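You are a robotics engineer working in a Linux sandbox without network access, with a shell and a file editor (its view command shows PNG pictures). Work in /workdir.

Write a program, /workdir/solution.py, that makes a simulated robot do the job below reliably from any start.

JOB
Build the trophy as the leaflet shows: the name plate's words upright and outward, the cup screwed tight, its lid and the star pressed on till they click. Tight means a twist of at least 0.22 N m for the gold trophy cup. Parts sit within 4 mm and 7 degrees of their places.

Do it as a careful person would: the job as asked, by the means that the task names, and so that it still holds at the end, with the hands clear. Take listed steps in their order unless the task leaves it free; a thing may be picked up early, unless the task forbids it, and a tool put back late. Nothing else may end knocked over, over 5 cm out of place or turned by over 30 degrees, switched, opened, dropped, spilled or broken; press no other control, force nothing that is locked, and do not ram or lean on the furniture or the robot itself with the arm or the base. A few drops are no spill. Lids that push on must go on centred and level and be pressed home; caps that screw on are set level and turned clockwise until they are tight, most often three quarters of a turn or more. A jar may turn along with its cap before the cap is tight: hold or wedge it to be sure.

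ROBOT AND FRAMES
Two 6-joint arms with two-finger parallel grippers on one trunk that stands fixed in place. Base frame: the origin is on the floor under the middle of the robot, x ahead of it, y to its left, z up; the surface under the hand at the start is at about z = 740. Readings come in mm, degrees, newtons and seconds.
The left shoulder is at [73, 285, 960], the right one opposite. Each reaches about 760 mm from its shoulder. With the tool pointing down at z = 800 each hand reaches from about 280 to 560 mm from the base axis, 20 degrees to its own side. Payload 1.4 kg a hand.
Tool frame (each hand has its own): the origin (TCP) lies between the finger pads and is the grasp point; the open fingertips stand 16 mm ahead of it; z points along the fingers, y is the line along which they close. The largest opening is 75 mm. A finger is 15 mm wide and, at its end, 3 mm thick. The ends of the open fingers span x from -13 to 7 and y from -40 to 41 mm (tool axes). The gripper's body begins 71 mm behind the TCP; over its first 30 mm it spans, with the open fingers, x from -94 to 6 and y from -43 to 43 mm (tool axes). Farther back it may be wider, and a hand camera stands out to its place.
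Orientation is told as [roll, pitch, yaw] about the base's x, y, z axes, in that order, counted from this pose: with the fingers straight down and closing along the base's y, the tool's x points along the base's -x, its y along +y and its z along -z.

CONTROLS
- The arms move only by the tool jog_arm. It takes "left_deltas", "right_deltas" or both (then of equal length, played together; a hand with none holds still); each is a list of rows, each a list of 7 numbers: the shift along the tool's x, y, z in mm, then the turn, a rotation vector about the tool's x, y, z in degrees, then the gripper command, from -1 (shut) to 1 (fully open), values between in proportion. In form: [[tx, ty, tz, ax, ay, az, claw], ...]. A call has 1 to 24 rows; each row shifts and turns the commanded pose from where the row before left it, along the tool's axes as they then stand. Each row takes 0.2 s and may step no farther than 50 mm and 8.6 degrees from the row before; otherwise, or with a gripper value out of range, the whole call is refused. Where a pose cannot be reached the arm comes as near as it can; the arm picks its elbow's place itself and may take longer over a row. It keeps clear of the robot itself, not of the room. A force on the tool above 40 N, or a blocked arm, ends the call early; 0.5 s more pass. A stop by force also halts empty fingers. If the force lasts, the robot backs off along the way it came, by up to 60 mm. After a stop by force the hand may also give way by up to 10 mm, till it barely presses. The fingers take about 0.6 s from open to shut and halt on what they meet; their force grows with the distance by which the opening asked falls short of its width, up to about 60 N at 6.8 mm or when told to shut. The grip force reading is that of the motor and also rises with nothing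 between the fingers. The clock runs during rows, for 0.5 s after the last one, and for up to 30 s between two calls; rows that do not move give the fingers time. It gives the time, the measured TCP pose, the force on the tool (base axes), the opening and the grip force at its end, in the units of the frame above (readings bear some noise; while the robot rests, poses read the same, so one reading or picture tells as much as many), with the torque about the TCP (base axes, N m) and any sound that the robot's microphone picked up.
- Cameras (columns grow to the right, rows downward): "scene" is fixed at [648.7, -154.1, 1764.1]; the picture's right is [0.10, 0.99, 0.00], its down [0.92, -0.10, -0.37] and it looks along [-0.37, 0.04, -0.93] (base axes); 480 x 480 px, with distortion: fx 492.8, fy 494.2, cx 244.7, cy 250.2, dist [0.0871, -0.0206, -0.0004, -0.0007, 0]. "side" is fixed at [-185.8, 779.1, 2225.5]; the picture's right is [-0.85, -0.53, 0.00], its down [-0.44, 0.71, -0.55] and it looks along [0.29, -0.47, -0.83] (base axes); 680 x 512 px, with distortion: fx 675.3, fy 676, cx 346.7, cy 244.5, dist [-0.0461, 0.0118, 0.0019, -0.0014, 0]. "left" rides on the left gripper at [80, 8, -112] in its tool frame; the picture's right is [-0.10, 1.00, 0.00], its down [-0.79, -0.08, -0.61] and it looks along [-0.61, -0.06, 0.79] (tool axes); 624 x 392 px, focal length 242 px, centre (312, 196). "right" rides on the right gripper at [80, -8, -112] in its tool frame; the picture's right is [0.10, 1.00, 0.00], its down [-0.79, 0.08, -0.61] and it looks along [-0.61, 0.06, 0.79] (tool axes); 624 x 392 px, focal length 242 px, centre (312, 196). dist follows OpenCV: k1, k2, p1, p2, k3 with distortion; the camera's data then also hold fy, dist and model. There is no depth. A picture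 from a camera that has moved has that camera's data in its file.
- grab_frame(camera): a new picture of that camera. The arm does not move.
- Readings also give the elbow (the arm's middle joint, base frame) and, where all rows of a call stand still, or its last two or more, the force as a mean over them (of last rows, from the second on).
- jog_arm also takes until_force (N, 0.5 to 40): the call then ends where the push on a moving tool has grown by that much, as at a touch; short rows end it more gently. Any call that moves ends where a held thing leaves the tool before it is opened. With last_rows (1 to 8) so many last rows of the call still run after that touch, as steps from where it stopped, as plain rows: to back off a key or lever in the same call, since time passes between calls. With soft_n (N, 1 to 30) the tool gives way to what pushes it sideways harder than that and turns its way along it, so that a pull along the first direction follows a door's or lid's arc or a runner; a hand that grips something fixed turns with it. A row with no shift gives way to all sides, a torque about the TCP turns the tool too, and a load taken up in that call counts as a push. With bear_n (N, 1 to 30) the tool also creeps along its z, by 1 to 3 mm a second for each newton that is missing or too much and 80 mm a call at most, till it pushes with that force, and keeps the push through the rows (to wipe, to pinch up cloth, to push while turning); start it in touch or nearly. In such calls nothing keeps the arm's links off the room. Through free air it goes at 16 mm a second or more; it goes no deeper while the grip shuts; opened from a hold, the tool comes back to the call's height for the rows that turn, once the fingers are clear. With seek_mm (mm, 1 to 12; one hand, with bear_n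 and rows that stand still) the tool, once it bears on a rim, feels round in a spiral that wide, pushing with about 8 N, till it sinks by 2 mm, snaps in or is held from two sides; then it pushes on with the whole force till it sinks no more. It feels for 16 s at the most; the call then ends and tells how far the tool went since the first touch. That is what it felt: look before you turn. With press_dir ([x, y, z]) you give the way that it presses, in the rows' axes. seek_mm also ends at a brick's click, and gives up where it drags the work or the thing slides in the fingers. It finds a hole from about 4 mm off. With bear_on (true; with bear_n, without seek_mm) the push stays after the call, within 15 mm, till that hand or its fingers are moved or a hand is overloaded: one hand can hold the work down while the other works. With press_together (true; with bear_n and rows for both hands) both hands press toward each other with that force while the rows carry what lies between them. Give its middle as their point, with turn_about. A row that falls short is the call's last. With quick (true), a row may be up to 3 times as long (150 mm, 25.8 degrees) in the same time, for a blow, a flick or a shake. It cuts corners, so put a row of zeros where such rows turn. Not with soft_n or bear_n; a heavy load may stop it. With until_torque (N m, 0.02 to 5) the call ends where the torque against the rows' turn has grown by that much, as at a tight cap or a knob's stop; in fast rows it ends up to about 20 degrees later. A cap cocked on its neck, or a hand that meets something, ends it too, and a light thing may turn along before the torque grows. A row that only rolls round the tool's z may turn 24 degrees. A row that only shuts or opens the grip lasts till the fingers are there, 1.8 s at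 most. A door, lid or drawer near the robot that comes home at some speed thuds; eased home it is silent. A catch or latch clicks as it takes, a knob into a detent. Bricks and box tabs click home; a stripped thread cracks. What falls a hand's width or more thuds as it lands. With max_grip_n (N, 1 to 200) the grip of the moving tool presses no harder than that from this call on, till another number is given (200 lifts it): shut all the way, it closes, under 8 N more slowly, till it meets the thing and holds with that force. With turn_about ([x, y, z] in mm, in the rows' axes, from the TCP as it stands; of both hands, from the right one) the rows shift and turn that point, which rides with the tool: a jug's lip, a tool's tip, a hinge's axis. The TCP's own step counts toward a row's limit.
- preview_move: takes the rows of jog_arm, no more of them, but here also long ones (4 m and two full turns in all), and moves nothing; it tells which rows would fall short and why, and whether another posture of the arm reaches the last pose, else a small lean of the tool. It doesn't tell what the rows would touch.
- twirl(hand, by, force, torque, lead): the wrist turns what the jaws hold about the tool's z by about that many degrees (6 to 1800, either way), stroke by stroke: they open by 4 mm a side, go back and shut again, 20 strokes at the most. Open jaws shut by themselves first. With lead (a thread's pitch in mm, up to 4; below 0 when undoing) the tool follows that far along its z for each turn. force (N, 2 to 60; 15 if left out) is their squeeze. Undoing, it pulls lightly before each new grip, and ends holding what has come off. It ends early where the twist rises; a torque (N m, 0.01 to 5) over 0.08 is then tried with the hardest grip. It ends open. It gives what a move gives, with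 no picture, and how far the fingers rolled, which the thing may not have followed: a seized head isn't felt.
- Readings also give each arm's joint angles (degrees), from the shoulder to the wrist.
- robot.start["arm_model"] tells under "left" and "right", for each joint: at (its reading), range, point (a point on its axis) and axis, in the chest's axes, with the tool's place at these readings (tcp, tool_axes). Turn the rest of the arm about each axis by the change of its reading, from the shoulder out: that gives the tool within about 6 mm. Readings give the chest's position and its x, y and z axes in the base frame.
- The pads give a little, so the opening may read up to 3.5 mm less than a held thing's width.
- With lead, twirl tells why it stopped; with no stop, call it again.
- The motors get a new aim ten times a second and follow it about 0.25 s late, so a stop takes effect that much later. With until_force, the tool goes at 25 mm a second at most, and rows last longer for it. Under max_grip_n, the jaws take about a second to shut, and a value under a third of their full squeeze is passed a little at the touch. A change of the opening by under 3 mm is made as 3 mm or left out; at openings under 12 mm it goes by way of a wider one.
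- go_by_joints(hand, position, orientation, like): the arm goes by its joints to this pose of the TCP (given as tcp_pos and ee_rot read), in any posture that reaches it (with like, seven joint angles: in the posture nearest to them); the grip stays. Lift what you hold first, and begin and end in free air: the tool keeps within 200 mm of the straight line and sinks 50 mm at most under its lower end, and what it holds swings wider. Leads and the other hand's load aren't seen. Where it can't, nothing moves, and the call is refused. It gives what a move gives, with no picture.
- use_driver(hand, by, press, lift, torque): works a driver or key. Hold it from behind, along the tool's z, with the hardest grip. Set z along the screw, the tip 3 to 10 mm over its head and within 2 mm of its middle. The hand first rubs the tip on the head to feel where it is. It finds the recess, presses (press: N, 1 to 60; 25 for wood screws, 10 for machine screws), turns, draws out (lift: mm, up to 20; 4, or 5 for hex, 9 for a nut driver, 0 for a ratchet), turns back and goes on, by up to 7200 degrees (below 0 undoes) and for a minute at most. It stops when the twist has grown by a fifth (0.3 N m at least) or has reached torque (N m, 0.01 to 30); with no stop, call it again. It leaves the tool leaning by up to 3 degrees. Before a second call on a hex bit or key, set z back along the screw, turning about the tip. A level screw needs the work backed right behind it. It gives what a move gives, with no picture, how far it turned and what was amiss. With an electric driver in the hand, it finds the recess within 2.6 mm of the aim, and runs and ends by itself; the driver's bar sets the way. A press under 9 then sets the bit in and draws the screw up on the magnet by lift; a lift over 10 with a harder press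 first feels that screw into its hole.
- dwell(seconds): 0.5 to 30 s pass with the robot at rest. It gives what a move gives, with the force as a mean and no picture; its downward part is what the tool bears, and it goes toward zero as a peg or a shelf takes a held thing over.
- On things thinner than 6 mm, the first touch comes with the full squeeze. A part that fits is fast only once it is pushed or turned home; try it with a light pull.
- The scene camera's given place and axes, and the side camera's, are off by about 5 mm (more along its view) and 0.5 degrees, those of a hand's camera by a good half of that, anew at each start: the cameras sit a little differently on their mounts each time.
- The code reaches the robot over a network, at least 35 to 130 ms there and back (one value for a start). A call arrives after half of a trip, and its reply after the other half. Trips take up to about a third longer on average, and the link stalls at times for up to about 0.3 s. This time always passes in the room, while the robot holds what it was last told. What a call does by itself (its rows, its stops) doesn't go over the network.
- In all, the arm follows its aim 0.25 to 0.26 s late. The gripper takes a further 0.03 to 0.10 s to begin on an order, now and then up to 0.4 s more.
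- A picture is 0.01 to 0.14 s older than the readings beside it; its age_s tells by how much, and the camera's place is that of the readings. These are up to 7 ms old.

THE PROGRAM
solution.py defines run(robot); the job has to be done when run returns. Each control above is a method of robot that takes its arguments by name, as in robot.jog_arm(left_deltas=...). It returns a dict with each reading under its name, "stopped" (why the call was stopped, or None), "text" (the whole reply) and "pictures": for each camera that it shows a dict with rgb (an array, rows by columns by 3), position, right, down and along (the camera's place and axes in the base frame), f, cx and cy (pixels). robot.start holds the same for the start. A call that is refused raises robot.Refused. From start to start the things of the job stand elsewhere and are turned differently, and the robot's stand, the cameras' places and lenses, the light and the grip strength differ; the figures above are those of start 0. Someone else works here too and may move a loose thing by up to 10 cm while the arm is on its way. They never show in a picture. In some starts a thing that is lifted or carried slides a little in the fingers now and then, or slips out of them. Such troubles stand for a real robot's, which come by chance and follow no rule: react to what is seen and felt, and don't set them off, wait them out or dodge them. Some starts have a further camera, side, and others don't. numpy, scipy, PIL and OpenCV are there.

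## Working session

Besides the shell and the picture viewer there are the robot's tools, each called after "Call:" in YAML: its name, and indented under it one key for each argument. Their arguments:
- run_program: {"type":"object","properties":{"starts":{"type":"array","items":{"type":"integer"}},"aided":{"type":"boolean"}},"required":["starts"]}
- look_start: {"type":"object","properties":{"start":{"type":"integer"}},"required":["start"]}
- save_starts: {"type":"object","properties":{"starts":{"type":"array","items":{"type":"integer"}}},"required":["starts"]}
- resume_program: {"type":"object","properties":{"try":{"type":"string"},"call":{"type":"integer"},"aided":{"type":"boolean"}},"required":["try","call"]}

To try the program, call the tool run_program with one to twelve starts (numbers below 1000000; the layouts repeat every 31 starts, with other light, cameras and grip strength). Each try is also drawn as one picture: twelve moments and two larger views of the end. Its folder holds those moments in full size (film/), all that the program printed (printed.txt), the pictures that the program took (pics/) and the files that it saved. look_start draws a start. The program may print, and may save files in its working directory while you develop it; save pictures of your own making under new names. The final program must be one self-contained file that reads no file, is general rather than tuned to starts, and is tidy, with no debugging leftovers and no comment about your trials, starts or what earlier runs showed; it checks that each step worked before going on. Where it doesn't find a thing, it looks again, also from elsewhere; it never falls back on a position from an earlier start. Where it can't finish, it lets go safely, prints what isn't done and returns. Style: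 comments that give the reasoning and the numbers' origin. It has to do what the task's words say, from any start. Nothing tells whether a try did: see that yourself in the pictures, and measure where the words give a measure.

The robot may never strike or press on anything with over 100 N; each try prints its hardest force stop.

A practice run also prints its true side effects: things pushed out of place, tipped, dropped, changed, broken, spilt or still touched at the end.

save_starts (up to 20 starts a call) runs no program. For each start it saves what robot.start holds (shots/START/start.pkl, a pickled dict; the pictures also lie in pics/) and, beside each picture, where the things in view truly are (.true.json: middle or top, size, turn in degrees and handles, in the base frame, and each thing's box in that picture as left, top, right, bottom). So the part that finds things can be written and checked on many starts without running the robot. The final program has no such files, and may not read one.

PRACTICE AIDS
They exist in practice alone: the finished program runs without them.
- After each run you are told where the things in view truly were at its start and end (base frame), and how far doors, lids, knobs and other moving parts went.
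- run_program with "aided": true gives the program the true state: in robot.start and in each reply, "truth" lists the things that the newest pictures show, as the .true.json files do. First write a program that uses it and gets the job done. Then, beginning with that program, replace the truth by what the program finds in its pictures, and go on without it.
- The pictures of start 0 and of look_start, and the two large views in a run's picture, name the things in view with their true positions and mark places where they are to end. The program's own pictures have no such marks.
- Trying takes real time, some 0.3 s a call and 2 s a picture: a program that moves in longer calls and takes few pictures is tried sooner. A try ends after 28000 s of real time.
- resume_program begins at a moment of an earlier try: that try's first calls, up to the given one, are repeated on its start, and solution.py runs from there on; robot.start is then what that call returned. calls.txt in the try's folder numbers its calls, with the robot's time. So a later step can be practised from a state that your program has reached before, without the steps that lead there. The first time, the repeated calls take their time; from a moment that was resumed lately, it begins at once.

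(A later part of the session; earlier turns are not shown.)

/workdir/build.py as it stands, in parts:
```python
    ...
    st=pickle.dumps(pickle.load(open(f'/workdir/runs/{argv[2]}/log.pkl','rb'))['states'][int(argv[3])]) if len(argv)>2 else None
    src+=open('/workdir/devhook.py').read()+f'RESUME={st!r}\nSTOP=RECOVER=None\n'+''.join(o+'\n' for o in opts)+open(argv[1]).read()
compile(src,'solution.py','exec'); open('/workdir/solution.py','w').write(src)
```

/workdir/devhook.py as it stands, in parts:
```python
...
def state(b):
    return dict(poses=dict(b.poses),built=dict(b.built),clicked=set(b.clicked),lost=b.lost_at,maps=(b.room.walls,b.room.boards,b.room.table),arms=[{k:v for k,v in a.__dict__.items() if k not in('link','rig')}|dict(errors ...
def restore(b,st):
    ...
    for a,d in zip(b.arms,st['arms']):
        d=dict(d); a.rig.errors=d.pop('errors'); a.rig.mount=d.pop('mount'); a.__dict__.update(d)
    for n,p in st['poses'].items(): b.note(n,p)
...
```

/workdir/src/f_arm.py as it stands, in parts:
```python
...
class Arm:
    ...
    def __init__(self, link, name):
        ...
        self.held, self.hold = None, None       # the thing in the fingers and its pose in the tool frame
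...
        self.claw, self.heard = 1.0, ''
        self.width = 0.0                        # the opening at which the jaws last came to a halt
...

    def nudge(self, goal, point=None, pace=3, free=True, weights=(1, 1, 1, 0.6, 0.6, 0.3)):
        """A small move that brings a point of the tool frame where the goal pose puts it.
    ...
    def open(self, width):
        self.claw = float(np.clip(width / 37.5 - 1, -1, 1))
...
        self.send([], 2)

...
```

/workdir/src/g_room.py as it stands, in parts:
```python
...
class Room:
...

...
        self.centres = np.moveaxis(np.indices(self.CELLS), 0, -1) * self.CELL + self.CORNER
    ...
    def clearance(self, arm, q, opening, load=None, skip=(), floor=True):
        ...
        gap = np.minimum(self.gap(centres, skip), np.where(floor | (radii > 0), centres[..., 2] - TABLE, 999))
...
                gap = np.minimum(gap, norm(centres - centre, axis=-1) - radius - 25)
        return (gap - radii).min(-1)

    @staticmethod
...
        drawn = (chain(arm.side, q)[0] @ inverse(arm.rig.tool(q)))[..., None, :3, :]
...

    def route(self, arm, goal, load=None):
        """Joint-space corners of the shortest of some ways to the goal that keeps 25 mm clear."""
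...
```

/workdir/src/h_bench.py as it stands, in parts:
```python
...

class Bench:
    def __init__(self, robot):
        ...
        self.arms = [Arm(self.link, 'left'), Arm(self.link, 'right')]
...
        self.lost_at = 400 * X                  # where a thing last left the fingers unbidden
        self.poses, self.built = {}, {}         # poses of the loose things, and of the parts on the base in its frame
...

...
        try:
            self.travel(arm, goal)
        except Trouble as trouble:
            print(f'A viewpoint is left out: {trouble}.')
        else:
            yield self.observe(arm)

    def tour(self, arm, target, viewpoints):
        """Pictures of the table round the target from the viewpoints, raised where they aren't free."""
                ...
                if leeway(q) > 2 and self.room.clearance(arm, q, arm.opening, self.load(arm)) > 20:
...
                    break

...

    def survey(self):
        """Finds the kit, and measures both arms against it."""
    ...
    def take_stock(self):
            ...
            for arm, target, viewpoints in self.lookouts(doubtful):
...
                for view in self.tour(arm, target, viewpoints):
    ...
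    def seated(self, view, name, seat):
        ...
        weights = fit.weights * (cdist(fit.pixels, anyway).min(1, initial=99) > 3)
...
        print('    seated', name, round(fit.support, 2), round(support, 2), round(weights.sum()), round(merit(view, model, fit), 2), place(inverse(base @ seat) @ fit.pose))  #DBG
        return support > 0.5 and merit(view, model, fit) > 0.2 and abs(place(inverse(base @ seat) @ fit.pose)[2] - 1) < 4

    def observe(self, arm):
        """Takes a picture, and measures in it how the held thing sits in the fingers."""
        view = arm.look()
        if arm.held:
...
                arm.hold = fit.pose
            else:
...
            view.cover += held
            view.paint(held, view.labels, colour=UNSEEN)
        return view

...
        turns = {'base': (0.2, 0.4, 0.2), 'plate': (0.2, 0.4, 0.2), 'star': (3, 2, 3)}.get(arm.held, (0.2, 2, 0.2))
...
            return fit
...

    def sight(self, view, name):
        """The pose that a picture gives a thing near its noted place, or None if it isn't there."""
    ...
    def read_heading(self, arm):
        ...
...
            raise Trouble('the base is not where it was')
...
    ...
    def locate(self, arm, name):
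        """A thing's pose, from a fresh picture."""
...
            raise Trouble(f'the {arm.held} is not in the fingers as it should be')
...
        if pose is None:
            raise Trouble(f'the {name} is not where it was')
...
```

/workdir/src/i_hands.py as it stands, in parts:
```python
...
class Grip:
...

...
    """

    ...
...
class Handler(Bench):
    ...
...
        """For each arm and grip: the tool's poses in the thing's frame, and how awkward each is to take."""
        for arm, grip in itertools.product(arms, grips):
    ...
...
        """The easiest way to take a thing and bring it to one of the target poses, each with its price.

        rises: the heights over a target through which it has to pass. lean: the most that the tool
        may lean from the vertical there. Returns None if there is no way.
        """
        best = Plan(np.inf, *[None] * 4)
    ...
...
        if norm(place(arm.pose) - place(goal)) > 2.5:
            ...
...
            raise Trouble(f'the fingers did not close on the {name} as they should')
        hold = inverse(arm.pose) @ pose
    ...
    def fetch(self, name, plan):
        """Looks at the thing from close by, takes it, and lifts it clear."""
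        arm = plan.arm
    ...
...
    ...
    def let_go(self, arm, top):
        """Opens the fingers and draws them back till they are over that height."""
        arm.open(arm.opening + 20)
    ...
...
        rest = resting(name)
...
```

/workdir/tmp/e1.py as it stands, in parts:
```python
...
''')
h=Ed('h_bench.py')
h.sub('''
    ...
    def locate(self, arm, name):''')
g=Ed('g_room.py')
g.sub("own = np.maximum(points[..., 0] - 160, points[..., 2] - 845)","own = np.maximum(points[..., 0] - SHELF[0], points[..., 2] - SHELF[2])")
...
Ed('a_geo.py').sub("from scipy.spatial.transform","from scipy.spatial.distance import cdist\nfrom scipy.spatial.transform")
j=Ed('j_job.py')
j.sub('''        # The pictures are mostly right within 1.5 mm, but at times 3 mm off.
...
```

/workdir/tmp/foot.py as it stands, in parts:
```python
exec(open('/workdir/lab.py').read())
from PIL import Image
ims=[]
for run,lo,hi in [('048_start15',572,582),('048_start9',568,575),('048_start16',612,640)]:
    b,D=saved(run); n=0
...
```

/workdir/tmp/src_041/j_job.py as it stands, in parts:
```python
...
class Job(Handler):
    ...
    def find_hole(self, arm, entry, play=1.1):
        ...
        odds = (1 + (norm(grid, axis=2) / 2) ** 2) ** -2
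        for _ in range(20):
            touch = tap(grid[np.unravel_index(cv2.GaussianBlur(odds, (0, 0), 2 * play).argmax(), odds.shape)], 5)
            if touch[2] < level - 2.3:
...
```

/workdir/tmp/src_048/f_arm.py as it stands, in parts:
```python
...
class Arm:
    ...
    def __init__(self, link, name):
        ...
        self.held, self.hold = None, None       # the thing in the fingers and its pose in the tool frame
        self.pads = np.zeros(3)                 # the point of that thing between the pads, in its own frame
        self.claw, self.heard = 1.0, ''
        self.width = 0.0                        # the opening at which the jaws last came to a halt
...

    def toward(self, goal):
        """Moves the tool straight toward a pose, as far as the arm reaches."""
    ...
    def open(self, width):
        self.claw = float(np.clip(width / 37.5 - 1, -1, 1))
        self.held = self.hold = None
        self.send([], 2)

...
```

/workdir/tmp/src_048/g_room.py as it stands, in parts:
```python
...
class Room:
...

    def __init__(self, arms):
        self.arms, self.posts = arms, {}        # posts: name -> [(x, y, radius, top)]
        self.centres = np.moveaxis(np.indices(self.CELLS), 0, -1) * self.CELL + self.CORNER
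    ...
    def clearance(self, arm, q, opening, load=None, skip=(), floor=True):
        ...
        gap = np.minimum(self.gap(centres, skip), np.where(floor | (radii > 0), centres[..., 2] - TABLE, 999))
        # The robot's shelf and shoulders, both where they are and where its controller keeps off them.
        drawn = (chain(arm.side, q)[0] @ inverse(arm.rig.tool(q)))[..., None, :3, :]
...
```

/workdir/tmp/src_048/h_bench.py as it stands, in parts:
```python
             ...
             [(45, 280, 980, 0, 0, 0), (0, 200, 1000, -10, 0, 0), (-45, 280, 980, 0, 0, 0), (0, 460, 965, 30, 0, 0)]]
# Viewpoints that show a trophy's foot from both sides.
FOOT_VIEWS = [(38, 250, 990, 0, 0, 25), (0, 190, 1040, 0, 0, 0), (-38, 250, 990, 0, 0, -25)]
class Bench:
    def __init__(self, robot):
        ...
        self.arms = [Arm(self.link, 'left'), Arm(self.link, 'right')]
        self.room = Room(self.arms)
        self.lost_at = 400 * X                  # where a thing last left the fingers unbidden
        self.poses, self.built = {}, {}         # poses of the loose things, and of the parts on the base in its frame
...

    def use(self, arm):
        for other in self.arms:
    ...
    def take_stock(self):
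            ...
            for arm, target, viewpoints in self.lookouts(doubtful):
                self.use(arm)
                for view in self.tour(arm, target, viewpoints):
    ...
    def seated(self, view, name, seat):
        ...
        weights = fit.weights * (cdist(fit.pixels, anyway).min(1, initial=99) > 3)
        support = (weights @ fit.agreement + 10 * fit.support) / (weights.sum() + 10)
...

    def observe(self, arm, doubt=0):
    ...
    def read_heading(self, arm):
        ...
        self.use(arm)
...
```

```bash
cd /workdir && python - <<'E'
from ed import Ed
e=Ed('f_arm.py')
e.sub('''        self.pads = np.zeros(3)                 # the point of that thing between the pads, in its own frame
''','''        self.grip, self.unsure = None, False    # how it is gripped, and whether that pose is in doubt
''')
e.span('    def toward(self, goal):','    def nudge(','')
e.sub('''        self.held = self.hold = None
        self.send([], 2)''','''        self.held, self.hold, self.unsure = None, None, False
        self.send([], 2)''')

e=Ed('g_room.py')
e.span('''        # The robot's shelf and shoulders, both where''','    def route(','''        gap[..., :-8] = np.minimum(gap, self.own_gap(arm, q, centres))[..., :-8]
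        if 'other arm' not in skip:
            theirs, their_radii = self.body(arm.other, arm.other.q, arm.other.opening)
            for centre, radius in [*zip(theirs[-21::2], their_radii[-21::2]), (place(arm.other.pose), 10)]:
                gap = np.minimum(gap, norm(centres - centre, axis=-1) - radius - 25)
        return (gap - radii).min(-1)

    @staticmethod
    def own_gap(arm, q, centres):
        """Distance from the robot's shelf and shoulders, both where they are and where its controller keeps off them."""
        drawn = (chain(arm.side, q)[0] @ inverse(arm.rig.tool(q)))[..., None, :3, :]
        points = np.array([centres, (drawn[..., :3] @ centres[..., None])[..., 0] + drawn[..., 3]])
        return np.min([np.maximum(points[..., 0] - SHELF[0], points[..., 2] - SHELF[2]),
                       *(cylinder_gap(points, *shoulder(side)[:2], 60, 1000) for side in (1, -1))], axis=(0, 1))

''')
e.sub('''    def __init__(self, arms):
        self.arms, self.posts = arms, {}        # posts: name -> [(x, y, radius, top)]''','''    def __init__(self):
        self.posts = {}                         # name -> [(x, y, radius, top)]''')

e=Ed('h_bench.py')
e.span('''# Viewpoints that show a trophy's foot''','class Bench','\n\n')
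e.sub('''        self.room = Room(self.arms)
''','''        self.arms[0].other, self.arms[1].other = self.arms[::-1]
        self.room = Room()
''')
e.span('    def use(self, arm):','    def tour(','''    def visit(self, arm, goal):
        """Goes to a viewpoint and yields its picture, unless there is no way."""
        try:
            self.travel(arm, goal)
        except Trouble as trouble:
            print(f'A viewpoint is left out: {trouble}.')
        else:
            yield self.observe(arm)

''')
e.span('''                    try:
                        self.travel(arm, goal)''','    def survey(','''                    yield from self.visit(arm, goal)
                    break

    def circle_round(self, arm, point):
        """Pictures of a point on the table from up to four sides, past what stands on it."""
        eyes = carry(turn(Z, 0), [[*circle(radius, 0, 24)[k, :2], z] for k in range(24) for radius in (140, 190) for z in (260, 310)])
        wrists = (turn(Y, -np.array([0, 15, 30]))[:, None] @ DOWN @ turn(Z, np.arange(-90, 91, 30))).reshape(-1, 4, 4)
        toward = heading(point - shoulder(arm.side))
        tools = shift(point) @ turn(Z, toward) @ shift(eyes)[:, None] @ wrists @ shift(-place(arm.rig.mount))
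        x, y, z = np.moveaxis(place(inverse(tools @ arm.rig.mount) @ shift(point)), -1, 0)
        q = arm.rig.joints(tools)
        # The fingers cover the lower half of the picture.
        able = (abs(x / z) < 0.8) & (abs(y / z + 0.28) < 0.2) & (leeway(q) > 3)
        able &= self.room.clearance(arm, q, arm.opening, self.load(arm)) > 25
        for bearing in (90, 180, 270, 0):
            off = abs(wrap(heading(eyes.T) - bearing))[:, None]
            cost = np.where(able & (off < 45), off / 30 + abs(q[..., 5]) / 60 + abs(x / z) + z / 100, np.inf)
            if cost.min() < np.inf:
                yield from self.visit(arm, tools[np.unravel_index(cost.argmin(), cost.shape)])

''')
e.sub("eyes = carry(turn(Z, 0), [[*circle(radius, 0, 24)[k, :2], z] for k in range(24) for radius in (140, 190) for z in (260, 310)])","eyes = np.vstack([circle(radius, z, 24) for radius in (140, 190) for z in (260, 310)])")
e.s=e.s.replace('self.use(arm)','self.park(arm.other)'); e.save()
e.sub('''        support = (weights @ fit.agreement + 10 * fit.support) / (weights.sum() + 10)
''','''        support = weights @ fit.agreement / (weights.sum() + 8)
''')
e.span('    def observe(self, arm, doubt=0):','    def sight(','''    def observe(self, arm):
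        """Takes a picture, and measures in it how the held thing sits in the fingers."""
        view = arm.look()
        if arm.held:
            fit = self.fit_held(arm, view.posed(arm.rig.mount))
            print('    hold', arm.held, round(fit.support, 2), place(fit.pose) - place(arm.hold), rotvec(fit.pose @ inverse(arm.hold)), arm.opening)  #DBG
            if fit.support > (0.25 if arm.held == 'base' else 0.4):
                arm.hold = fit.pose
            else:
                arm.unsure = True
            held = self.model(arm.held).moved(view.pose @ inverse(arm.rig.mount) @ arm.hold)
            view.cover += held
            view.paint(held, view.labels, colour=UNSEEN)
        return view

    def fit_held(self, arm, view):
        """The jaws centre a thing, but it may slide down the pads and swivel between them."""
        model, pads = self.model(arm.held), arm.grip.pads
        turns = {'base': (0.2, 0.4, 0.2), 'plate': (0.2, 0.4, 0.2), 'star': (3, 2, 3)}.get(arm.held, (0.2, 2, 0.2))
        fit = view.fit(model, arm.hold, (2, 1.5, 1.5, *turns), 8, pivot=pads)
        # The plate is seen face on, where a swivel hardly spoils the fit; so others are always tried.
        if arm.held == 'base' or fit.support > 0.6 and arm.held != 'plate':
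            return fit
        down = -arm.pose[2, :3] * [1, 0, 1]
        guesses = [shift(slide * down) @ about(carry(arm.hold, pads), turn(Y, degrees)) @ arm.hold
                   for slide in ((0,) if fit.support > 0.6 else (0, 8, 16, 24)) for degrees in (0, 10, -10, 20, -20, 32, -32, 45, -45)]
        other = max((view.fit(model, guess, (2, 1.5, 1.5, turns[0], 5, turns[2]), 8, pivot=pads) for guess in guesses),
                    key=lambda other: merit(view, model, other))
        change = other.pose @ inverse(fit.pose)
        print('    other', round(fit.support, 2), round(other.support, 2), rotvec(change), carry(other.pose, pads) - carry(fit.pose, pads))  #DBG
        moved = abs(rotvec(change)[1]) > 6 or norm(carry(other.pose, pads) - carry(fit.pose, pads)) > 4
        return other if moved and other.support > fit.support + 0.05 else fit

''')
e.span('''        headings, evidence = np.arange(0, 360, 0.5), []''','''        print('  heading\'''','''        headings, evidence, base = np.arange(0, 360, 0.5), [], self.poses['base']
        self.park(arm.other)
        for view in self.circle_round(arm, place(base)):
            found = max((view.fit(stack, base, (10, 10, 1.5, 0.15, 0.15, 0.02), reach) for reach in (10, 25)), key=lambda fit: fit.support)
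            print('    stack', round(found.support, 2), place(found.pose) - place(base))  #DBG
            if found.support > 0.5:
                base = at([*found.pose[:2, 3], TABLE], base)
                fits = [view.fit(foot, found.pose @ turn(Z, a), (2, 2, 1.5, 0.15, 0.15, 8), 0, stack.moved(found.pose))
                        for a in range(0, 360, 10)]
                # By chance, marble and shadows bear out about 0.3 of the edges.
                evidence.append(np.max([max(fit.weights @ (fit.agreement - 0.3), 0) *
                                        np.exp(-(wrap(headings - heading(fit.pose[:3, 0])) / 4) ** 2) for fit in fits], 0))
                print('    foot', [(round(float(headings[k])), round(evidence[-1][k])) for k in range(720) if evidence[-1][k] > max(1, evidence[-1][k - 1], evidence[-1][(k + 1) % 720])])  #DBG
        if not evidence:
            raise Trouble('the base is not where it was')
        self.note('base', shift(place(base)) @ turn(Z, headings[np.sum(evidence, 0).argmax()]))
''')
e.span('''        """A thing's pose, from a fresh picture."""''',None,'''        """A thing's pose, from a fresh picture."""
        view = self.observe(arm)
        if arm.unsure:
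            raise Trouble(f'the {arm.held} is not in the fingers as it should be')
        pose = self.sight(view, name)
        if pose is None:
            raise Trouble(f'the {name} is not where it was')
        if name == 'base' and 'cup' in self.built:
            # A camera that is a degree askew sees foot and rim 4 mm out of line, and the rim is what counts.
            head = sum((MODELS[part].moved(self.built[part]) for part in ('cup', 'lid') if part in self.built), Model())
            fit = max((view.fit(head, pose, (3, 3, 1, 0.15, 0.15, 0.02), reach) for reach in (0, 9)), key=lambda fit: fit.support)
            print('    head', round(fit.support, 2), place(fit.pose) - place(pose))  #DBG
            pose = fit.pose if fit.support > 0.55 else pose
        return pose
''')

e=Ed('i_hands.py')
e.span("# Where the pads meet a part","FINGERTIP =",'''ANY_WAY = np.arange(0, 360, 15)


class Grip:
    """How the pads meet a part.

    height: on the z axis of a frame in the part. ahead: of the TCP. width: of the part there.
    squeeze: in N. floor: the fingertips' least height. spins, leans: the tool's turns about
    that axis and from it. price: counts against this grip in planning.
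    """

    def __init__(self, height, ahead, width, squeeze, floor, spins=ANY_WAY, leans=np.arange(0, 360, 5), frame=np.eye(4), price=0):
        self.width, self.squeeze, self.floor, self.frame, self.price = width, squeeze, floor, frame, price
        self.pads = carry(frame, height * Z)
        pad = shift(0.45 * ahead - 4, 0, ahead)         # on the finger's slanting middle line
        tools = frame @ shift(height * Z) @ turn(Z, spins)[:, None] @ turn(Y, -np.array(leans)) @ DOWN @ inverse(pad)
        self.tools = tools.reshape(-1, 4, 4)

    def tools_for(self, pose):
        """The tool's poses on a part at that pose, with the jaws closing level and the fingers pointing down."""
        tools, frame = pose @ self.tools, pose @ self.frame
        tools = tools[(abs(tools[..., 2, 1]) < 0.06) & (tools[..., 2, 2] < -0.45)]
        floor = frame[2, 3] + self.floor if frame[2, 2] > 0.9 else TABLE - 1.5
        return shift(np.maximum(floor - fingertip_height(tools), 0)[:, None] * Z) @ tools


def across_star(x, y, spin, width):
    """A grip on the lying star, at that place from its middle."""
    return Grip(5, 9, width, 25, -1.5, [spin, spin + 180], frame=inverse(STAR_LYING) @ shift(x, y, 0))


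# The plate is best held by its ends, where the camera sees its face; its leans keep the hand off the rod.
# The star's grips: to put it in, to hold it out by its lower points, and four more to move it.
GRIPS = {'base': [Grip(125, 0, 6, 60, 60)],
         'plate': [Grip(33, 9, 62, 50, 27, [90], np.arange(40, 120, 5)),
                   Grip(33, 9, 2, 50, 27, [0, 180], np.r_[-50:-10:5, 60], price=10)],
         'drum': [Grip(9, 9, 55.7, 40, 1)],
         'dish': [Grip(4, 10, 53.6, 40, -1.5)],
         'column': [Grip(60, 0, 39.1, 30, 20)],
         'top': [Grip(10, 9, 47.7, 40, 1)],
         'stem': [Grip(26, 4, 24, 40, 6)],
         'cup': [Grip(54, 2, 55.2, 40, 20)],
         'lid': [Grip(26, 8, 15.8, 40, 19)],
         'star': [Grip(35.9, 5, 36.1, 60, 0, [90], [22]), across_star(0, 16, 90, 22.3), across_star(0, -5.8, 90, 36.1),
                  across_star(0, 5.6, 0, 49), across_star(3.5, 4.9, 54, 36.1), across_star(-3.5, 4.9, -54, 36.1)]}
''')
e.span('def tools_for(grip, pose):','def all_ways','')
e.span('    def grasps(self','''            leans = np.degrees''','''    @staticmethod
    def company(name):
        """The obstacles that a hand has to come near in taking a thing."""
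        return {'base': ('base', 'rod'), 'plate': ('plate', 'stand')}.get(name, (name,))

    def grasps(self, name, arms, grips):
        """For each arm and grip: the tool's poses in the thing's frame, and how awkward each is to take."""
        for arm, grip in itertools.product(arms, grips):
            if arm.held == name and arm.grip is grip:
                yield arm, grip, inverse(arm.hold)[None], np.zeros(1)
            elif name in self.poses and not arm.held and len(tools := grip.tools_for(self.poses[name])):
                stages = [tools, backed(tools, self.top(name)), shift(20 * Z) @ tools]
                taking = grip.price + self.strain(arm, stages, min(grip.width + 24, 75), self.company(name))
                yield arm, grip, inverse(self.poses[name]) @ tools[taking < np.inf], taking[taking < np.inf]

    def plan(self, name, targets, prices=0.0, rises=(0, 30), skip=(), lean=60, grasps=None):
        """The easiest way to take a thing and bring it to one of the target poses, each with its price.

        rises: the heights over a target through which it has to pass. lean: the most that the tool
        may lean from the vertical there. Returns None if there is no way.
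        """
        best = Plan(np.inf, *[None] * 4)
        for arm, grip, tools, taking in self.grasps(name, self.arms, GRIPS[name]) if grasps is None else grasps:
''')
e.sub("min(grip.width + 24, 75), (*own, *skip))","min(grip.width + 24, 75), (*self.company(name), *skip))")
e.span('    def close_on(self','    def set_down(','''    def close_on(self, arm, name, grip, pose, goal):
        """Shuts the jaws on a thing at that pose, with the tool at the goal."""
        if norm(place(arm.pose) - place(goal)) > 2.5:
            arm.nudge(goal, free=False)
        width = arm.shut(grip.squeeze)
        print('    shut', name, width, place(arm.pose) - place(goal), rotvec(arm.pose @ inverse(goal)))  #DBG
        # The pads give by up to 3.5 mm.
        if not max(grip.width - 4.5, 0.5) < width < grip.width + 2.5:
            self.let_go(arm, carry(pose, self.model(name).points)[:, 2].max())
            raise Trouble(f'the fingers did not close on the {name} as they should')
        hold = inverse(arm.pose) @ pose
        arm.held, arm.grip, arm.hold = name, grip, shift(-carry(hold, grip.pads)[1] * Y) @ hold

    def fetch(self, name, plan):
        """Looks at the thing from close by, takes it, and lifts it clear."""
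        arm = plan.arm
        self.park(arm.other)
        if arm.held == name:
            return
        arm.open(plan.grip.width + 24)
        self.travel(arm, backed(self.poses[name] @ plan.tool, self.top(name)))
        pose = self.locate(arm, name)
        goal = pose @ plan.tool
        arm.settle(backed(goal, self.top(name)), tries=1)
        # The last mm go straight down: fingertips that meet the table stay where they meet it.
        near = shift(8 * Z) @ goal @ shift(-5 * Z)
        arm.line(near)
        arm.settle(near, tries=2)
        arm.line(near, shift(5 * Z) @ goal, goal, pace=3, free=False)
        self.close_on(arm, name, plan.grip, pose, goal)
        self.note(name, None)
        self.lost_at = place(pose)
        arm.push = BASE_WEIGHT * Z * (name == 'base')
        arm.line(shift(20 * Z) @ arm.pose, pace=6)
        self.observe(arm)

    def withdraw(self, arm, goal):
        """Moves the tool straight toward a pose, as far as the arm reaches and keeps off the robot itself."""
        poses = np.array([between(arm.pose, goal, part) for part in np.linspace(0, 1, 11)])
        q = arm.rig.joints(poses)
        centres, radii = self.room.body(arm, np.nan_to_num(q), arm.opening)
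        gap = (self.room.own_gap(arm, np.nan_to_num(q), centres) - radii)[:, :-8].min(1)
        reached = np.cumprod((leeway(q) > min(leeway(arm.q) - 0.5, 1)) & (gap > min(gap[0] - 1, 3))).sum()
        if reached > 1:
            arm.line(poses[reached - 1])

    def let_go(self, arm, top):
        """Opens the fingers and draws them back till they are over that height."""
        arm.open(arm.opening + 20)
        self.withdraw(arm, backed(arm.pose, top))
        if fingertip_height(arm.pose) < top + 10:
            self.withdraw(arm, shift((top + 20 - fingertip_height(arm.pose)) * Z) @ arm.pose)

''')
e.sub('''        self.note(name, target)
        self.let_go(arm, self.top(name))''','''        if name == 'star':
            target = shift(*carry(target, MODELS[name].middle)[:2], TABLE) @ turn(Z, heading(target[:3, 0])) @ STAR_LYING
        self.note(name, target)
        self.let_go(arm, self.top(name))''')
e.sub('''        skip = (name, 'rod') if name == 'base' else (name,)
        spare = np.minimum(self.room.gap(spots, skip),''','''        skip = (name, 'rod') if name == 'base' else (name,)
        spare = np.minimum(self.room.gap(spots, skip),''')
e.sub('''        self.move(name, all_ways(spots, resting(name)), np.repeat(prices, len(ANY_WAY)))

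    def move(self, name, targets, prices=0.0):''','''        self.lay(name, spots, prices)

    def lay(self, name, spots, prices):
        """Moves a thing to the best of these spots."""
        rest = resting(name)
        if any(arm.held and arm.grip is GRIPS['star'][0] for arm in self.arms):
            # Held along its axis, the star is stood on its peg at a slant, from which it sinks flat.
            rest = shift(0, STAR_MIDDLE, 3) @ turn(X, 52)
        self.move(name, all_ways(spots, rest), np.repeat(prices, len(ANY_WAY)))

    def move(self, name, targets, prices=0.0):''')
e.sub("            arm.toward(shift((over + 25 - lowest) * Z) @ arm.pose)","            self.withdraw(arm, shift((over + 25 - lowest) * Z) @ arm.pose)")
e.sub('''        self.take_stock()
''','''        self.take_stock()
        for arm in self.arms:
            if arm.unsure and arm.held != 'plate':
                self.put_away(arm)
            arm.unsure = False
''') if e.s.endswith('\n') else None
print(e.s[-300:])
E
```

```text
       """After a mishap: finds out afresh where everything is."""
        for arm in self.arms:
            self.retreat(arm)
        self.take_stock()
        for arm in self.arms:
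            if arm.unsure and arm.held != 'plate':
                self.put_away(arm)
            arm.unsure = False
```

```bash
cd /workdir && python - <<'E'
from ed import Ed
e=Ed('j_job.py')
e.span('def swivel(hold):','class Job','')
e.s=e.s.replace('self.use(arm)','self.park(arm.other)').replace('self.use(turner)','self.park(turner.other)'); e.save()
e.sub("if plan and plan.cost < (8 if plan.arm.held else 5) and","if plan and plan.cost < (8 if plan.arm.held else 5 + plan.grip.price) and")
e.span('''        self.present(arm, pose(-2.5, -4, 21.5, 6, 2))''','    def insert_plate','''        def back_out():
            self.lead(arm, pose(-2.5, min(reached()[1], 0) - 1, 28, 3, 0), pace=4)
            return False

        for _ in range(3):
            self.present(arm, pose(-2.5, -4, 22, 6, 2))
            if 20.3 < reached()[2] < 23.5:
                break
        print('    before', reached())  #DBG
        self.lead(arm, pose(-2.5, 2.5, 22, 6, 2))
        face = reached()[1]
        print('    leant', reached(), arm.force)  #DBG
        if abs(face) > 3.3:
            return back_out()
        # Down the face, then along it till the corner meets the end of the slot.
        self.lead(arm, pose(-2.5, face + 1.5, 21, 6, 2), pose(-2.5, face + 1.5, 14.5, 6, 2), pose(5, face + 1.5, 14.5, 6, 2))
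        end = reached()[0]
        print('    corner', reached(), arm.force)  #DBG
        if end > 3.5 or reached()[2] > 16.3:
            return back_out()
        self.lead(arm, pose(end + 1, face + 1, 14.5, 6, 2), pose(end + 1, face + 1, 14.5, 6, -2), pose(end, face + 1, 8, 2, -1.5))
        print('    both', reached(), arm.force)  #DBG
        if place(inverse(seat) @ arm.pose @ arm.hold)[2] > 13.5:
            return back_out()
        self.lead(arm, seat @ shift(*reached()[:2] * [side, 1], 0), pace=3)
        print('    home', reached(), arm.force)  #DBG
        return reached()[2] < 4 or back_out()

''')
e.sub('''            if self.slot_plate(arm, self.locate(arm, 'base') @ SEATS['plate'], side):
                return self.release(arm, SEATS['plate'])
''','''            seat = self.locate(arm, 'base') @ SEATS['plate']
            if self.plate_plan() is None:
                raise Trouble('the plate has shifted in the fingers')
            if self.slot_plate(arm, seat, side):
                return self.release(arm, SEATS['plate'])
''')
e.sub('''        for _ in range(24):
            aim = grid''','''        for _ in range(20):
            aim = grid''')
e.sub('''        raise Trouble(f'the {arm.held} does not go in')''','''        arm.unsure = True
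        raise Trouble(f'the {arm.held} does not go in')''')
e.span('''        for _ in range(4):
            # Farther out than 430''','''        arm = plan.arm
        print('  bring\'''','''        for relays in range(5):
            # Farther out than 430 mm an arm stops too unsurely to find a hole.
            near = self.near_arm()
            grasps = self.grasps(name, [arm for arm in self.arms if arm is near or self.radius(arm) < 430], GRIPS[name][:1])
            entries = self.poses['base'] @ shift(height * Z) @ turn(Z, np.array(spins))
            plan = self.plan(name, entries, rises=(0, 25, -10), skip=('base', 'rod'), lean=lean, grasps=grasps)
            # An awkward posture is also a less well measured one, so a second handling pays.
            if plan and (plan.cost < 4 or relays or plan.arm.held):
                break
            if name == 'star' and not near.held:
                self.pass_star(near)
            else:
                self.relay(name, near)
        else:
            raise Trouble(f'the {name} cannot be brought to the trophy')
''')
e.span('    def relay(self, name):','    def thread(','''    def relay(self, name, arm):
        """Moves a part to where that arm has it at hand."""
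        spots, spare = self.free_spots(name, 32)
        self.lay(name, spots, ((norm((spots - shoulder(arm.side))[:, :2], axis=1) - 400) / 50) ** 2 + (np.maximum(80 - spare, 0) / 20) ** 2)

''')
e.sub("tools = tools_for(GRIPS['cup'][0]._replace(spins=np.arange(0, -360, -10), leans=np.zeros(1)), cup)","tools = CUP_TURNING.tools_for(cup)")
e.sub("        if abs(arm.shut(60) - GRIPS['cup'][0].width + 1) > 3:","        if abs(arm.shut(CUP_TURNING.squeeze) - CUP_TURNING.width + 1) > 3:")
e.sub('''            self.park(turner.other)
            turner.open(75)''','''            self.park(turner.other)
            if turner.held:
                self.put_away(turner)
            turner.open(75)''')
e.sub('''+ 25) % 180 - 25
            if degrees < 25:''','''+ 30) % 180 - 30
            if degrees < 30:''')
e.span('    def right_star(self, arm):','    def attempt(','''    def pass_star(self, taker):
        """Gets the star into the taker's hand.

        It lies flat and can only be taken across its flat, but has to be put in along its axis. So
        the other hand picks it up by its lower points and holds it out.
        """
        giver, (grip, holding) = taker.other, GRIPS['star'][:2]
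        spots = np.mgrid[280:461:60, -120:121:80, 900:1061:80].reshape(3, -1).T
        wrists = (turn(X, np.arange(-60, 61, 20))[:, None] @ turn(Z, np.arange(-90, 91, 30))).reshape(-1, 4, 4)
        tools = (np.array([facing(taker.side, spot, np.arange(10, 91, 20)) for spot in spots])[..., None, :, :] @ wrists).reshape(-1, 4, 4)
        prices = self.strain(taker, [tools, tools @ shift(-70 * Z)], 60, ()) + (np.degrees(np.arccos(-tools[:, 2, 2])) / 25) ** 2
        meetings, prices = tools[prices < 30] @ inverse(grip.tools[0]), prices[prices < 30]
        for _ in range(3):
            grasps = [(giver, holding, tools, taking + crowding(giver, tools, holding.width, taker, grip.tools[0], 60))
                      for _, _, tools, taking in self.grasps('star', [giver], [holding]) if len(tools) and taking.min() < 4]
            plan = self.plan('star', meetings, prices, (0,), lean=120, grasps=grasps)
            if plan:
                break
            self.relay('star', giver)
        else:
            raise Trouble('the star cannot be held out')
        print('  pass', round(plan.cost, 1), place(plan.target), giver.rig.joints(plan.target @ plan.tool), taker.rig.joints(plan.target @ grip.tools[0]))  #DBG
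        self.fetch('star', plan)
        mark('fetched')  #DBG
        self.travel(giver, plan.target @ inverse(giver.hold))
        self.observe(giver)
        taker.open(60)
        star = giver.pose @ giver.hold
        self.lost_at = place(star)
        self.travel(taker, star @ grip.tools[0] @ shift(-70 * Z))
        mark('met')  #DBG
        for back in (35, 12):
            star = self.sight_held_out(taker, star)
            taker.settle(star @ grip.tools[0] @ shift(-back * Z), tries=2)
        taker.line(star @ grip.tools[0], pace=4)
        self.close_on(taker, 'star', grip, star, star @ grip.tools[0])
        giver.open(giver.opening + 12)
        self.withdraw(giver, giver.pose @ shift(-60 * Z))
        self.park(giver)
        giver.open(75)
        self.observe(taker)

    def sight_held_out(self, taker, guess):
        """The pose of the star in the other hand, from a picture of the taker's camera."""
        view, giver = taker.look(), taker.other
        hand = fingers(giver.opening, 1).moved(guess @ inverse(giver.hold))
        fit = view.fit(MODELS['star'], guess, (4, 4, 4, 2, 2, 2), 14, hand)
        print('    held out', round(fit.support, 2), place(inverse(guess) @ fit.pose), rotvec(inverse(guess) @ fit.pose))  #DBG
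        if fit.support < 0.45:
            giver.unsure = True
            raise Trouble('the star is not seen in the other hand')
        return fit.pose

    def fit_star(self):
        self.face_arm(self.near_arm())
        arm, entry = self.bring('star', SEATS['star'][2, 3] + 8, 34, [0, 180])
        mark('over star')  #DBG
        arm.heard = ''
        entry = self.find_hole(arm, entry, 1.5)
        self.press_home(arm, 'star')
        self.release(arm, at(place(SEATS['star']), inverse(self.poses['base']) @ entry))

''')
e.sub('class Job(Handler):','''CUP_TURNING = Grip(54, 2, 55.2, 60, 20, np.arange(0, -360, -10), [0])


def crowding(arm, tools, opening, other, other_tool, other_opening):
    """How awkwardly near to the other hand each of these tool poses brings a hand's body."""
    own, theirs = (S[S[:, 3] > 0] for S in (hand_spheres(arm.side, opening), hand_spheres(other.side, other_opening)))
    gap = np.array([(cdist(carry(tool, own[:, :3]), carry(other_tool, theirs[:, :3])) - own[:, 3:] - theirs[:, 3]).min() for tool in tools])
    return np.where(gap > 25, (np.maximum(70 - gap, 0) / 15) ** 2, np.inf)


class Job(Handler):''')
e=Ed('/workdir/devhook.py')
e.sub("if k not in('link','rig')}|dict(errors=a.rig.errors,mount=a.rig.mount)","if k not in('link','rig','other','grip')}|dict(errors=a.rig.errors,mount=a.rig.mount,gi=GRIPS[a.held].index(a.grip) if a.held else None)")
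e.sub("a.rig.mount=d.pop('mount'); a.__dict__.update(d)","a.rig.mount=d.pop('mount'); gi=d.pop('gi',0); a.__dict__.update(d); a.grip=GRIPS[a.held][gi] if a.held else None")
e=Ed('/workdir/lab.py')
e.sub("a.rig.mount=d.pop('mount'); a.__dict__.update(d)","a.rig.mount=d.pop('mount'); gi=d.pop('gi',0); a.__dict__.update(d); a.grip=GRIPS[a.held][gi] if a.held else None")
E
grep -n "tools_for\|\.use(\|\.toward\|\.pads\|swivel(" src/*.py | cut -c1-140
cat > tmp/w6.py <<'E'
import sys; sys.path.insert(0,'/workdir')
from lab import *
import builtins
class Stop(Exception): pass
for run,call in (('048_start11',591),('048_start13',523),('048_start10',610),('048_start9',703),('048_start14',None)):
    D=load(run)
    if call is None: call=max(c for c,s in D['states'].items() if 'lid' in s['built'] and 'star' in s['poses'])
    b,D=saved(run,call); t=time.time()
    def fetch(name,plan):
        print(run,'fetch',plan.arm.name,GRIPS[name].index(plan.grip),round(plan.cost,1),place(b.poses['star']),place(plan.target),'%.1fs'%(time.time()-t))
        if plan.target[2,3]>800: raise Stop
    def set_down(arm,target): b.note('star',target)
    b.fetch=fetch; b.set_down=set_down
    try: b.pass_star(b.near_arm())
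    except Stop: pass
    except Trouble as tr: print(run,tr)
E
python tmp/w6.py
```

```text
src/h_bench.py:252:        model, pads = self.model(arm.held), arm.grip.pads
src/i_hands.py:20:        self.pads = carry(frame, height * Z)
src/i_hands.py:25:    def tools_for(self, pose):
src/i_hands.py:101:            elif name in self.poses and not arm.held and len(tools := grip.tools_for(self.poses[name])):
src/i_hands.py:142:        arm.held, arm.grip, arm.hold = name, grip, shift(-carry(hold, grip.pads)[1] * Y) @ hold
src/j_job.py:276:        tools = CUP_TURNING.tools_for(cup)
  move star left 0.0 [350.   60.  747.9] 90.0 95.5
048_start11 fetch left 4 0.0 [209.37  35.93 747.9 ] [350.   60.  747.9] 1.2s
  pass 18.1 [ 295.01  -10.49 1037.49] [ 41.82  -9.51 116.02  28.32  54.33 -51.47] [ 39.97 -31.81 137.32   6.45  59.21 -32.81]
048_start11 fetch left 1 18.1 [350.   60.  747.9] [ 295.01  -10.49 1037.49] 1.3s
  move star left 2.1 [447.76 208.98 747.9 ] -14.999999999999996 94.5030546008829
048_start13 fetch left 3 2.1 [681.01 299.79 747.9 ] [447.76 208.98 747.9 ] 0.8s
  pass 15.5 [294.84 148.33 875.91] [  4.61  26.71 116.43  59.47  47.1   57.19] [ 61.65  17.58 135.37 -43.69  89.24  -1.68]
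048_start13 fetch left 1 15.5 [447.76 208.98 747.9 ] [294.84 148.33 875.91] 0.9s
  pass 17.9 [ 295.01  -10.49 1037.49] [ 43.93 -11.92 117.11  21.28  51.4  -51.17] [ 39.35 -28.95 136.3    6.88  62.99 -36.62]
048_start10 fetch left 1 17.9 [556.06 312.58 747.9 ] [ 295.01  -10.49 1037.49] 0.8s
  pass 14.3 [294.84 148.33 875.91] [  4.64  26.21 117.85  60.04  48.15  56.8 ] [ 62.32  18.8  133.99 -40.51  91.25  -1.29]
048_start9 fetch left 1 14.3 [526.32 214.68 747.9 ] [294.84 148.33 875.91] 0.7s
  pass 18.7 [ 295.01  -10.49 1037.49] [ 41.33 -11.02 115.61  21.55  49.48 -50.12] [ 40.36 -31.95 136.56   2.11  61.15 -32.69]
048_start14 fetch left 1 18.7 [335.91 129.58 747.9 ] [ 295.01  -10.49 1037.49] 0.8s
```

```bash
cd /workdir && grep -h "^\[[0-9]*\] -- \(lid\|cup screwed\)" runs/048_start{14,11,13,9}/dbg.txt | cut -c1-50; python build.py x7.py 048_start11 484
```

```text
[518] -- cup screwed tight call 518 clock 866.6 cp
[578] -- lid pressed on call 578 clock 973.5 cpu 8
[484] -- cup screwed tight call 484 clock 848.4 cp
[591] -- lid pressed on call 591 clock 1041.5 cpu 
[469] -- cup screwed tight call 469 clock 818.3 cp
[523] -- lid pressed on call 523 clock 916.3 cpu 7
[550] -- cup screwed tight call 550 clock 934.9 cp
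[703] -- lid pressed on call 703 clock 1222.5 cpu 
```

Call:
resume_program:
  try: "048_start11"
  call: 484
  aided: true

```text
start 11: the program ran to its end; ended at 1209 s after 182 calls; force stops 0; side effects: none; picture: runs/049_start11/film.png
truly, at the start (base frame, mm): trophy base middle [351.0, -21.0, 824.0], turned -94.0 degrees; silver name plate middle [463.0, 231.0, 763.0], turned -79.0 degrees; white marble drum middle [339.0, 208.0, 749.0], turned 169.0 degrees; gold column dish middle [345.0, 124.0, 746.0], turned -174.0 degrees; blue column middle [555.0, 380.0, 775.0], turned -74.0 degrees; silver column top middle [448.0, -308.0, 748.0], turned -82.0 degrees; gold cup stem middle [412.0, 78.0, 754.0], turned 63.0 degrees; gold trophy cup middle [552.0, -168.0, 769.0], turned -141.0 degrees; gold cup lid middle [488.0, 68.0, 755.0], turned 138.0 degrees; red star middle [221.0, 28.0, 746.0], turned 63.0 degrees; parts stand middle [469.0, 206.0, 747.0], turned -79.0 degrees
truly, at the end (base frame, mm): trophy base middle [297.0, -137.0, 824.0], turned 123.0 degrees; silver name plate middle [333.0, -113.0, 764.0], turned 123.0 degrees; white marble drum middle [294.0, -139.0, 779.0], turned 49.0 degrees; gold column dish middle [294.0, -138.0, 794.0], turned 66.0 degrees; blue column middle [294.0, -138.0, 827.0], turned 149.0 degrees; silver column top middle [295.0, -138.0, 863.0], turned -147.0 degrees; gold cup stem middle [294.0, -139.0, 885.0], turned -52.0 degrees; gold trophy cup middle [294.0, -139.0, 928.0], turned -72.0 degrees; gold cup lid middle [294.0, -139.0, 966.0], turned 108.0 degrees; red star middle [294.0, -139.0, 998.0], turned -56.0 degrees; parts stand middle [468.0, 206.0, 747.0], turned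 -79.0 degrees
ALL DONE
```

```bash
cd /workdir && python sh.py 049_start11 484 700 'stack|foot|heading|head |held out|pass|shut|hold star|other|tap|press|seated|Mishap|bring|move|view' base | cut -c1-150
```

```text
486 stack 0.71 [-2.3 -0.7 3]
486 foot [(12, 83), (102, 72), (192, 177), (282, 86)]
488 stack 0.78 [0.5 -0.1 1.7]
488 foot [(4, 12), (12, 111), (22, 14), (102, 103), (172, 10), (192, 140), (201, 20), (272, 8), (282, 77)]
490 stack 0.67 [-1.7 -0.6 1.1]
490 foot [(12, 92), (102, 129), (104, 131), (192, 128), (282, 96)]
492 stack 0.71 [2 0.1 1.5]
492 foot [(12, 89), (102, 64), (186, 45), (192, 154), (282, 97)]
492 heading -167.5
493 truth base [293, -132, 824] y-167 t0
496 head 0.93 [0 -0.4 0.5]
506 stack 0.7 [-0.3 -1.6 3.4]
506 foot [(32, 112), (122, 164), (212, 57), (302, 96)]
508 stack 0.77 [1.7 -1.8 1.7]
508 foot [(32, 83), (122, 102), (212, 79), (302, 51)]
510 stack 0.7 [-1.1 0 1.1]
510 foot [(32, 68), (122, 127), (212, 74), (218, 13), (302, 59)]
512 stack 0.72 [-0.1 -0.5 1.1]
512 foot [(32, 106), (122, 150), (130, 8), (212, 69), (302, 78)]
512 heading 122.0
513 truth base [297, -137, 824] y123 t0
513 move lid left 0.9 [360 20 740] -15.0 10.0
525 shut lid 14.6 [-0.5 0.3 0.9] [-0.1 -0.1 0.1]
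535 bring lid right 0.4 15 286
546 shut lid 14.4 [-0.5 -0.2 -1.3] [0.1 0.2 0.2]
551 head 0.88 [-0.7 -0.5 0.8]
554 head 0.83 [-0.7 -0.7 0.9]
558 tap [-2.6 4.2] [-2 4.7 5.4] [-2.9 4 -0.6] [0.7 0.6 2.8]
562 tap [0.8 0.5] [0 0.4 2.5] [1.2 0.1 -5.7] [-0.8 -0.4 1.6]
564 press 10 [0.3 0 9.2] [297.6 -145.7 988.9]
565 press 15 [0.4 0 13.4] [297.4 -145.8 988.4]
566 press 20 [0.8 -0.6 18.8] [296.8 -146 987] snap
570 seated lid 0.87 0.73 54 0.86 [0 -0.2 0.4]
570 -- lid pressed on call 570 clock 1037.1 cpu 47
572 stack 0.71 [-0.7 0.3 3.4]
572 foot [(32, 110), (122, 160), (212, 57), (302, 96)]
574 stack 0.74 [0.1 -0.1 2]
574 foot [(32, 89), (122, 103), (212, 81), (302, 49)]
577 stack 0.68 [-0.3 -1.1 1]
577 foot [(32, 75), (122, 130), (212, 77), (213, 78), (302, 61)]
579 stack 0.71 [0.2 0.7 1.1]
579 foot [(32, 116), (122, 163), (140, 2), (212, 92), (302, 101)]
579 heading 122.0
580 truth base [297, -137, 824] y123 t0
580 move star left 0.0 [350 60 747.9] 90.0 95.5
591 shut star 35.1 [0.6 -0.8 4] [-0.2 -0.2 0.2]
593 hold star 0.79 [0.5 -0.5 -0.6] [-2.8 -0.6 -0.8] 35.1
595 hold star 0.78 [0.4 0.1 -0.7] [-0.5 0.5 0.1] 35.1
601 pass 18.1 [295 -10.5 1037.5] [41.8 -9.5 116 28.3 54.3 -51.5] [40 -31.8 137.3 6.5 59.2 -32.8]
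611 shut star 21.7 [1.3 -1.2 2.3] [-0.1 -0.3 -0.7]
613 hold star 0.77 [-0.7 -0.8 -0.3] [-1.4 -1 -2.8] 21.7
616 hold star 0.78 [0.2 0 -0.2] [-0.6 -0.8 -0.3] 21.5
619 held out 0.73 [1.7 -2.4 -0.7] [1.3 -0.5 -0.2]
623 held out 0.71 [-0.6 0.9 0.8] [0.7 -0.1 0.1]
629 shut star 35.0 [-0.6 1.5 1.1] [1 -0.1 2.3]
635 hold star 0.77 [0.2 0.4 -0.8] [-0.2 -0.5 0.4] 35.0
635 bring star right 0.9 23 286
638 hold star 0.79 [-0.1 0 0.3] [0.2 0.3 0.1] 35.0
638 head 0.82 [-0.5 -0.3 0.2]
643 hold star 0.8 [-0.1 0 0.3] [0 0.1 0.1] 35.0
643 head 0.78 [-0.6 -0.4 0.2]
647 tap [-2.8 4.1] [-1.9 4.6 5.2] [-2.1 4.3 0.1] [0.8 -1 3.5]
650 tap [0.2 0.2] [-0.2 0.1 4.2] [1.2 0.8 -0.6] [-2.2 -1 4]
652 tap [-0.8 -0.4] [-0.9 -0.5 4.2] [0.3 0.3 -6.3] [-0.8 0.5 0.7]
654 press 10 [0.2 -0.1 7.6] [299.7 -145.1 1014.5] snap
658 seated star 0.77 0.69 95 0.7 [0.1 0.2 0.3]
658 -- star pressed on call 658 clock 1198.6 cpu 73
666 truth base [297, -137, 824] y123 t0
```

```bash
cd /workdir && cat > tmp/w7.py <<'E'
import sys; sys.path.insert(0,'/workdir')
from lab import *
TN2=dict(TN); TN2['parts stand']='stand'
for d in sorted(sum((glob.glob(f'/workdir/runs/{p}_start*') for p in sys.argv[1:]),[])):
    try: D=pickle.load(open(d+'/log.pkl','rb'))
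    except Exception: continue
    last={}; out=[]
    for e in D['log']:
        if e['held']: last.pop(e['held'],None)
        for t in e['g'].get('truth') or []:
            n=TN2.get(t['name'])
            if n is None or n==e['held'] or n in e['built'] or n not in e['poses']: continue
            c=np.array(t['centre'][:2])
            if n in last and norm(c-last[n][0])>25: out.append(f"{n}@{e['call']}:{norm(c-last[n][0]):.0f}mm/{wrap(t['yaw']-last[n][1]):.0f}deg/built{len(e['built'])}")
            last[n]=(c,t['yaw'])
    print(d.split('/')[-1],' '.join(out))
E
python tmp/w7.py 04[1-8]
```

```text
041_start0 
041_start1 base@80:68mm/3deg/built0
041_start2 
041_start8 star@667:108mm/97deg/built8
042_start8 
043_start8 
044_start8 
045_start8 
046_start1 dish@145:73mm/0deg/built2
046_start2 lid@495:61mm/1deg/built7
046_start3 
046_start4 
046_start5 
046_start6 
047_start3 
048_start10 top@248:73mm/2deg/built4
048_start11 
048_start12 base@354:121mm/-28deg/built3
048_start13 
048_start14 
048_start15 
048_start16 column@287:83mm/0deg/built3
048_start7 
048_start8 
048_start9 
```

```bash
cd /workdir && python build.py x7.py
```

```text
(no output)
```

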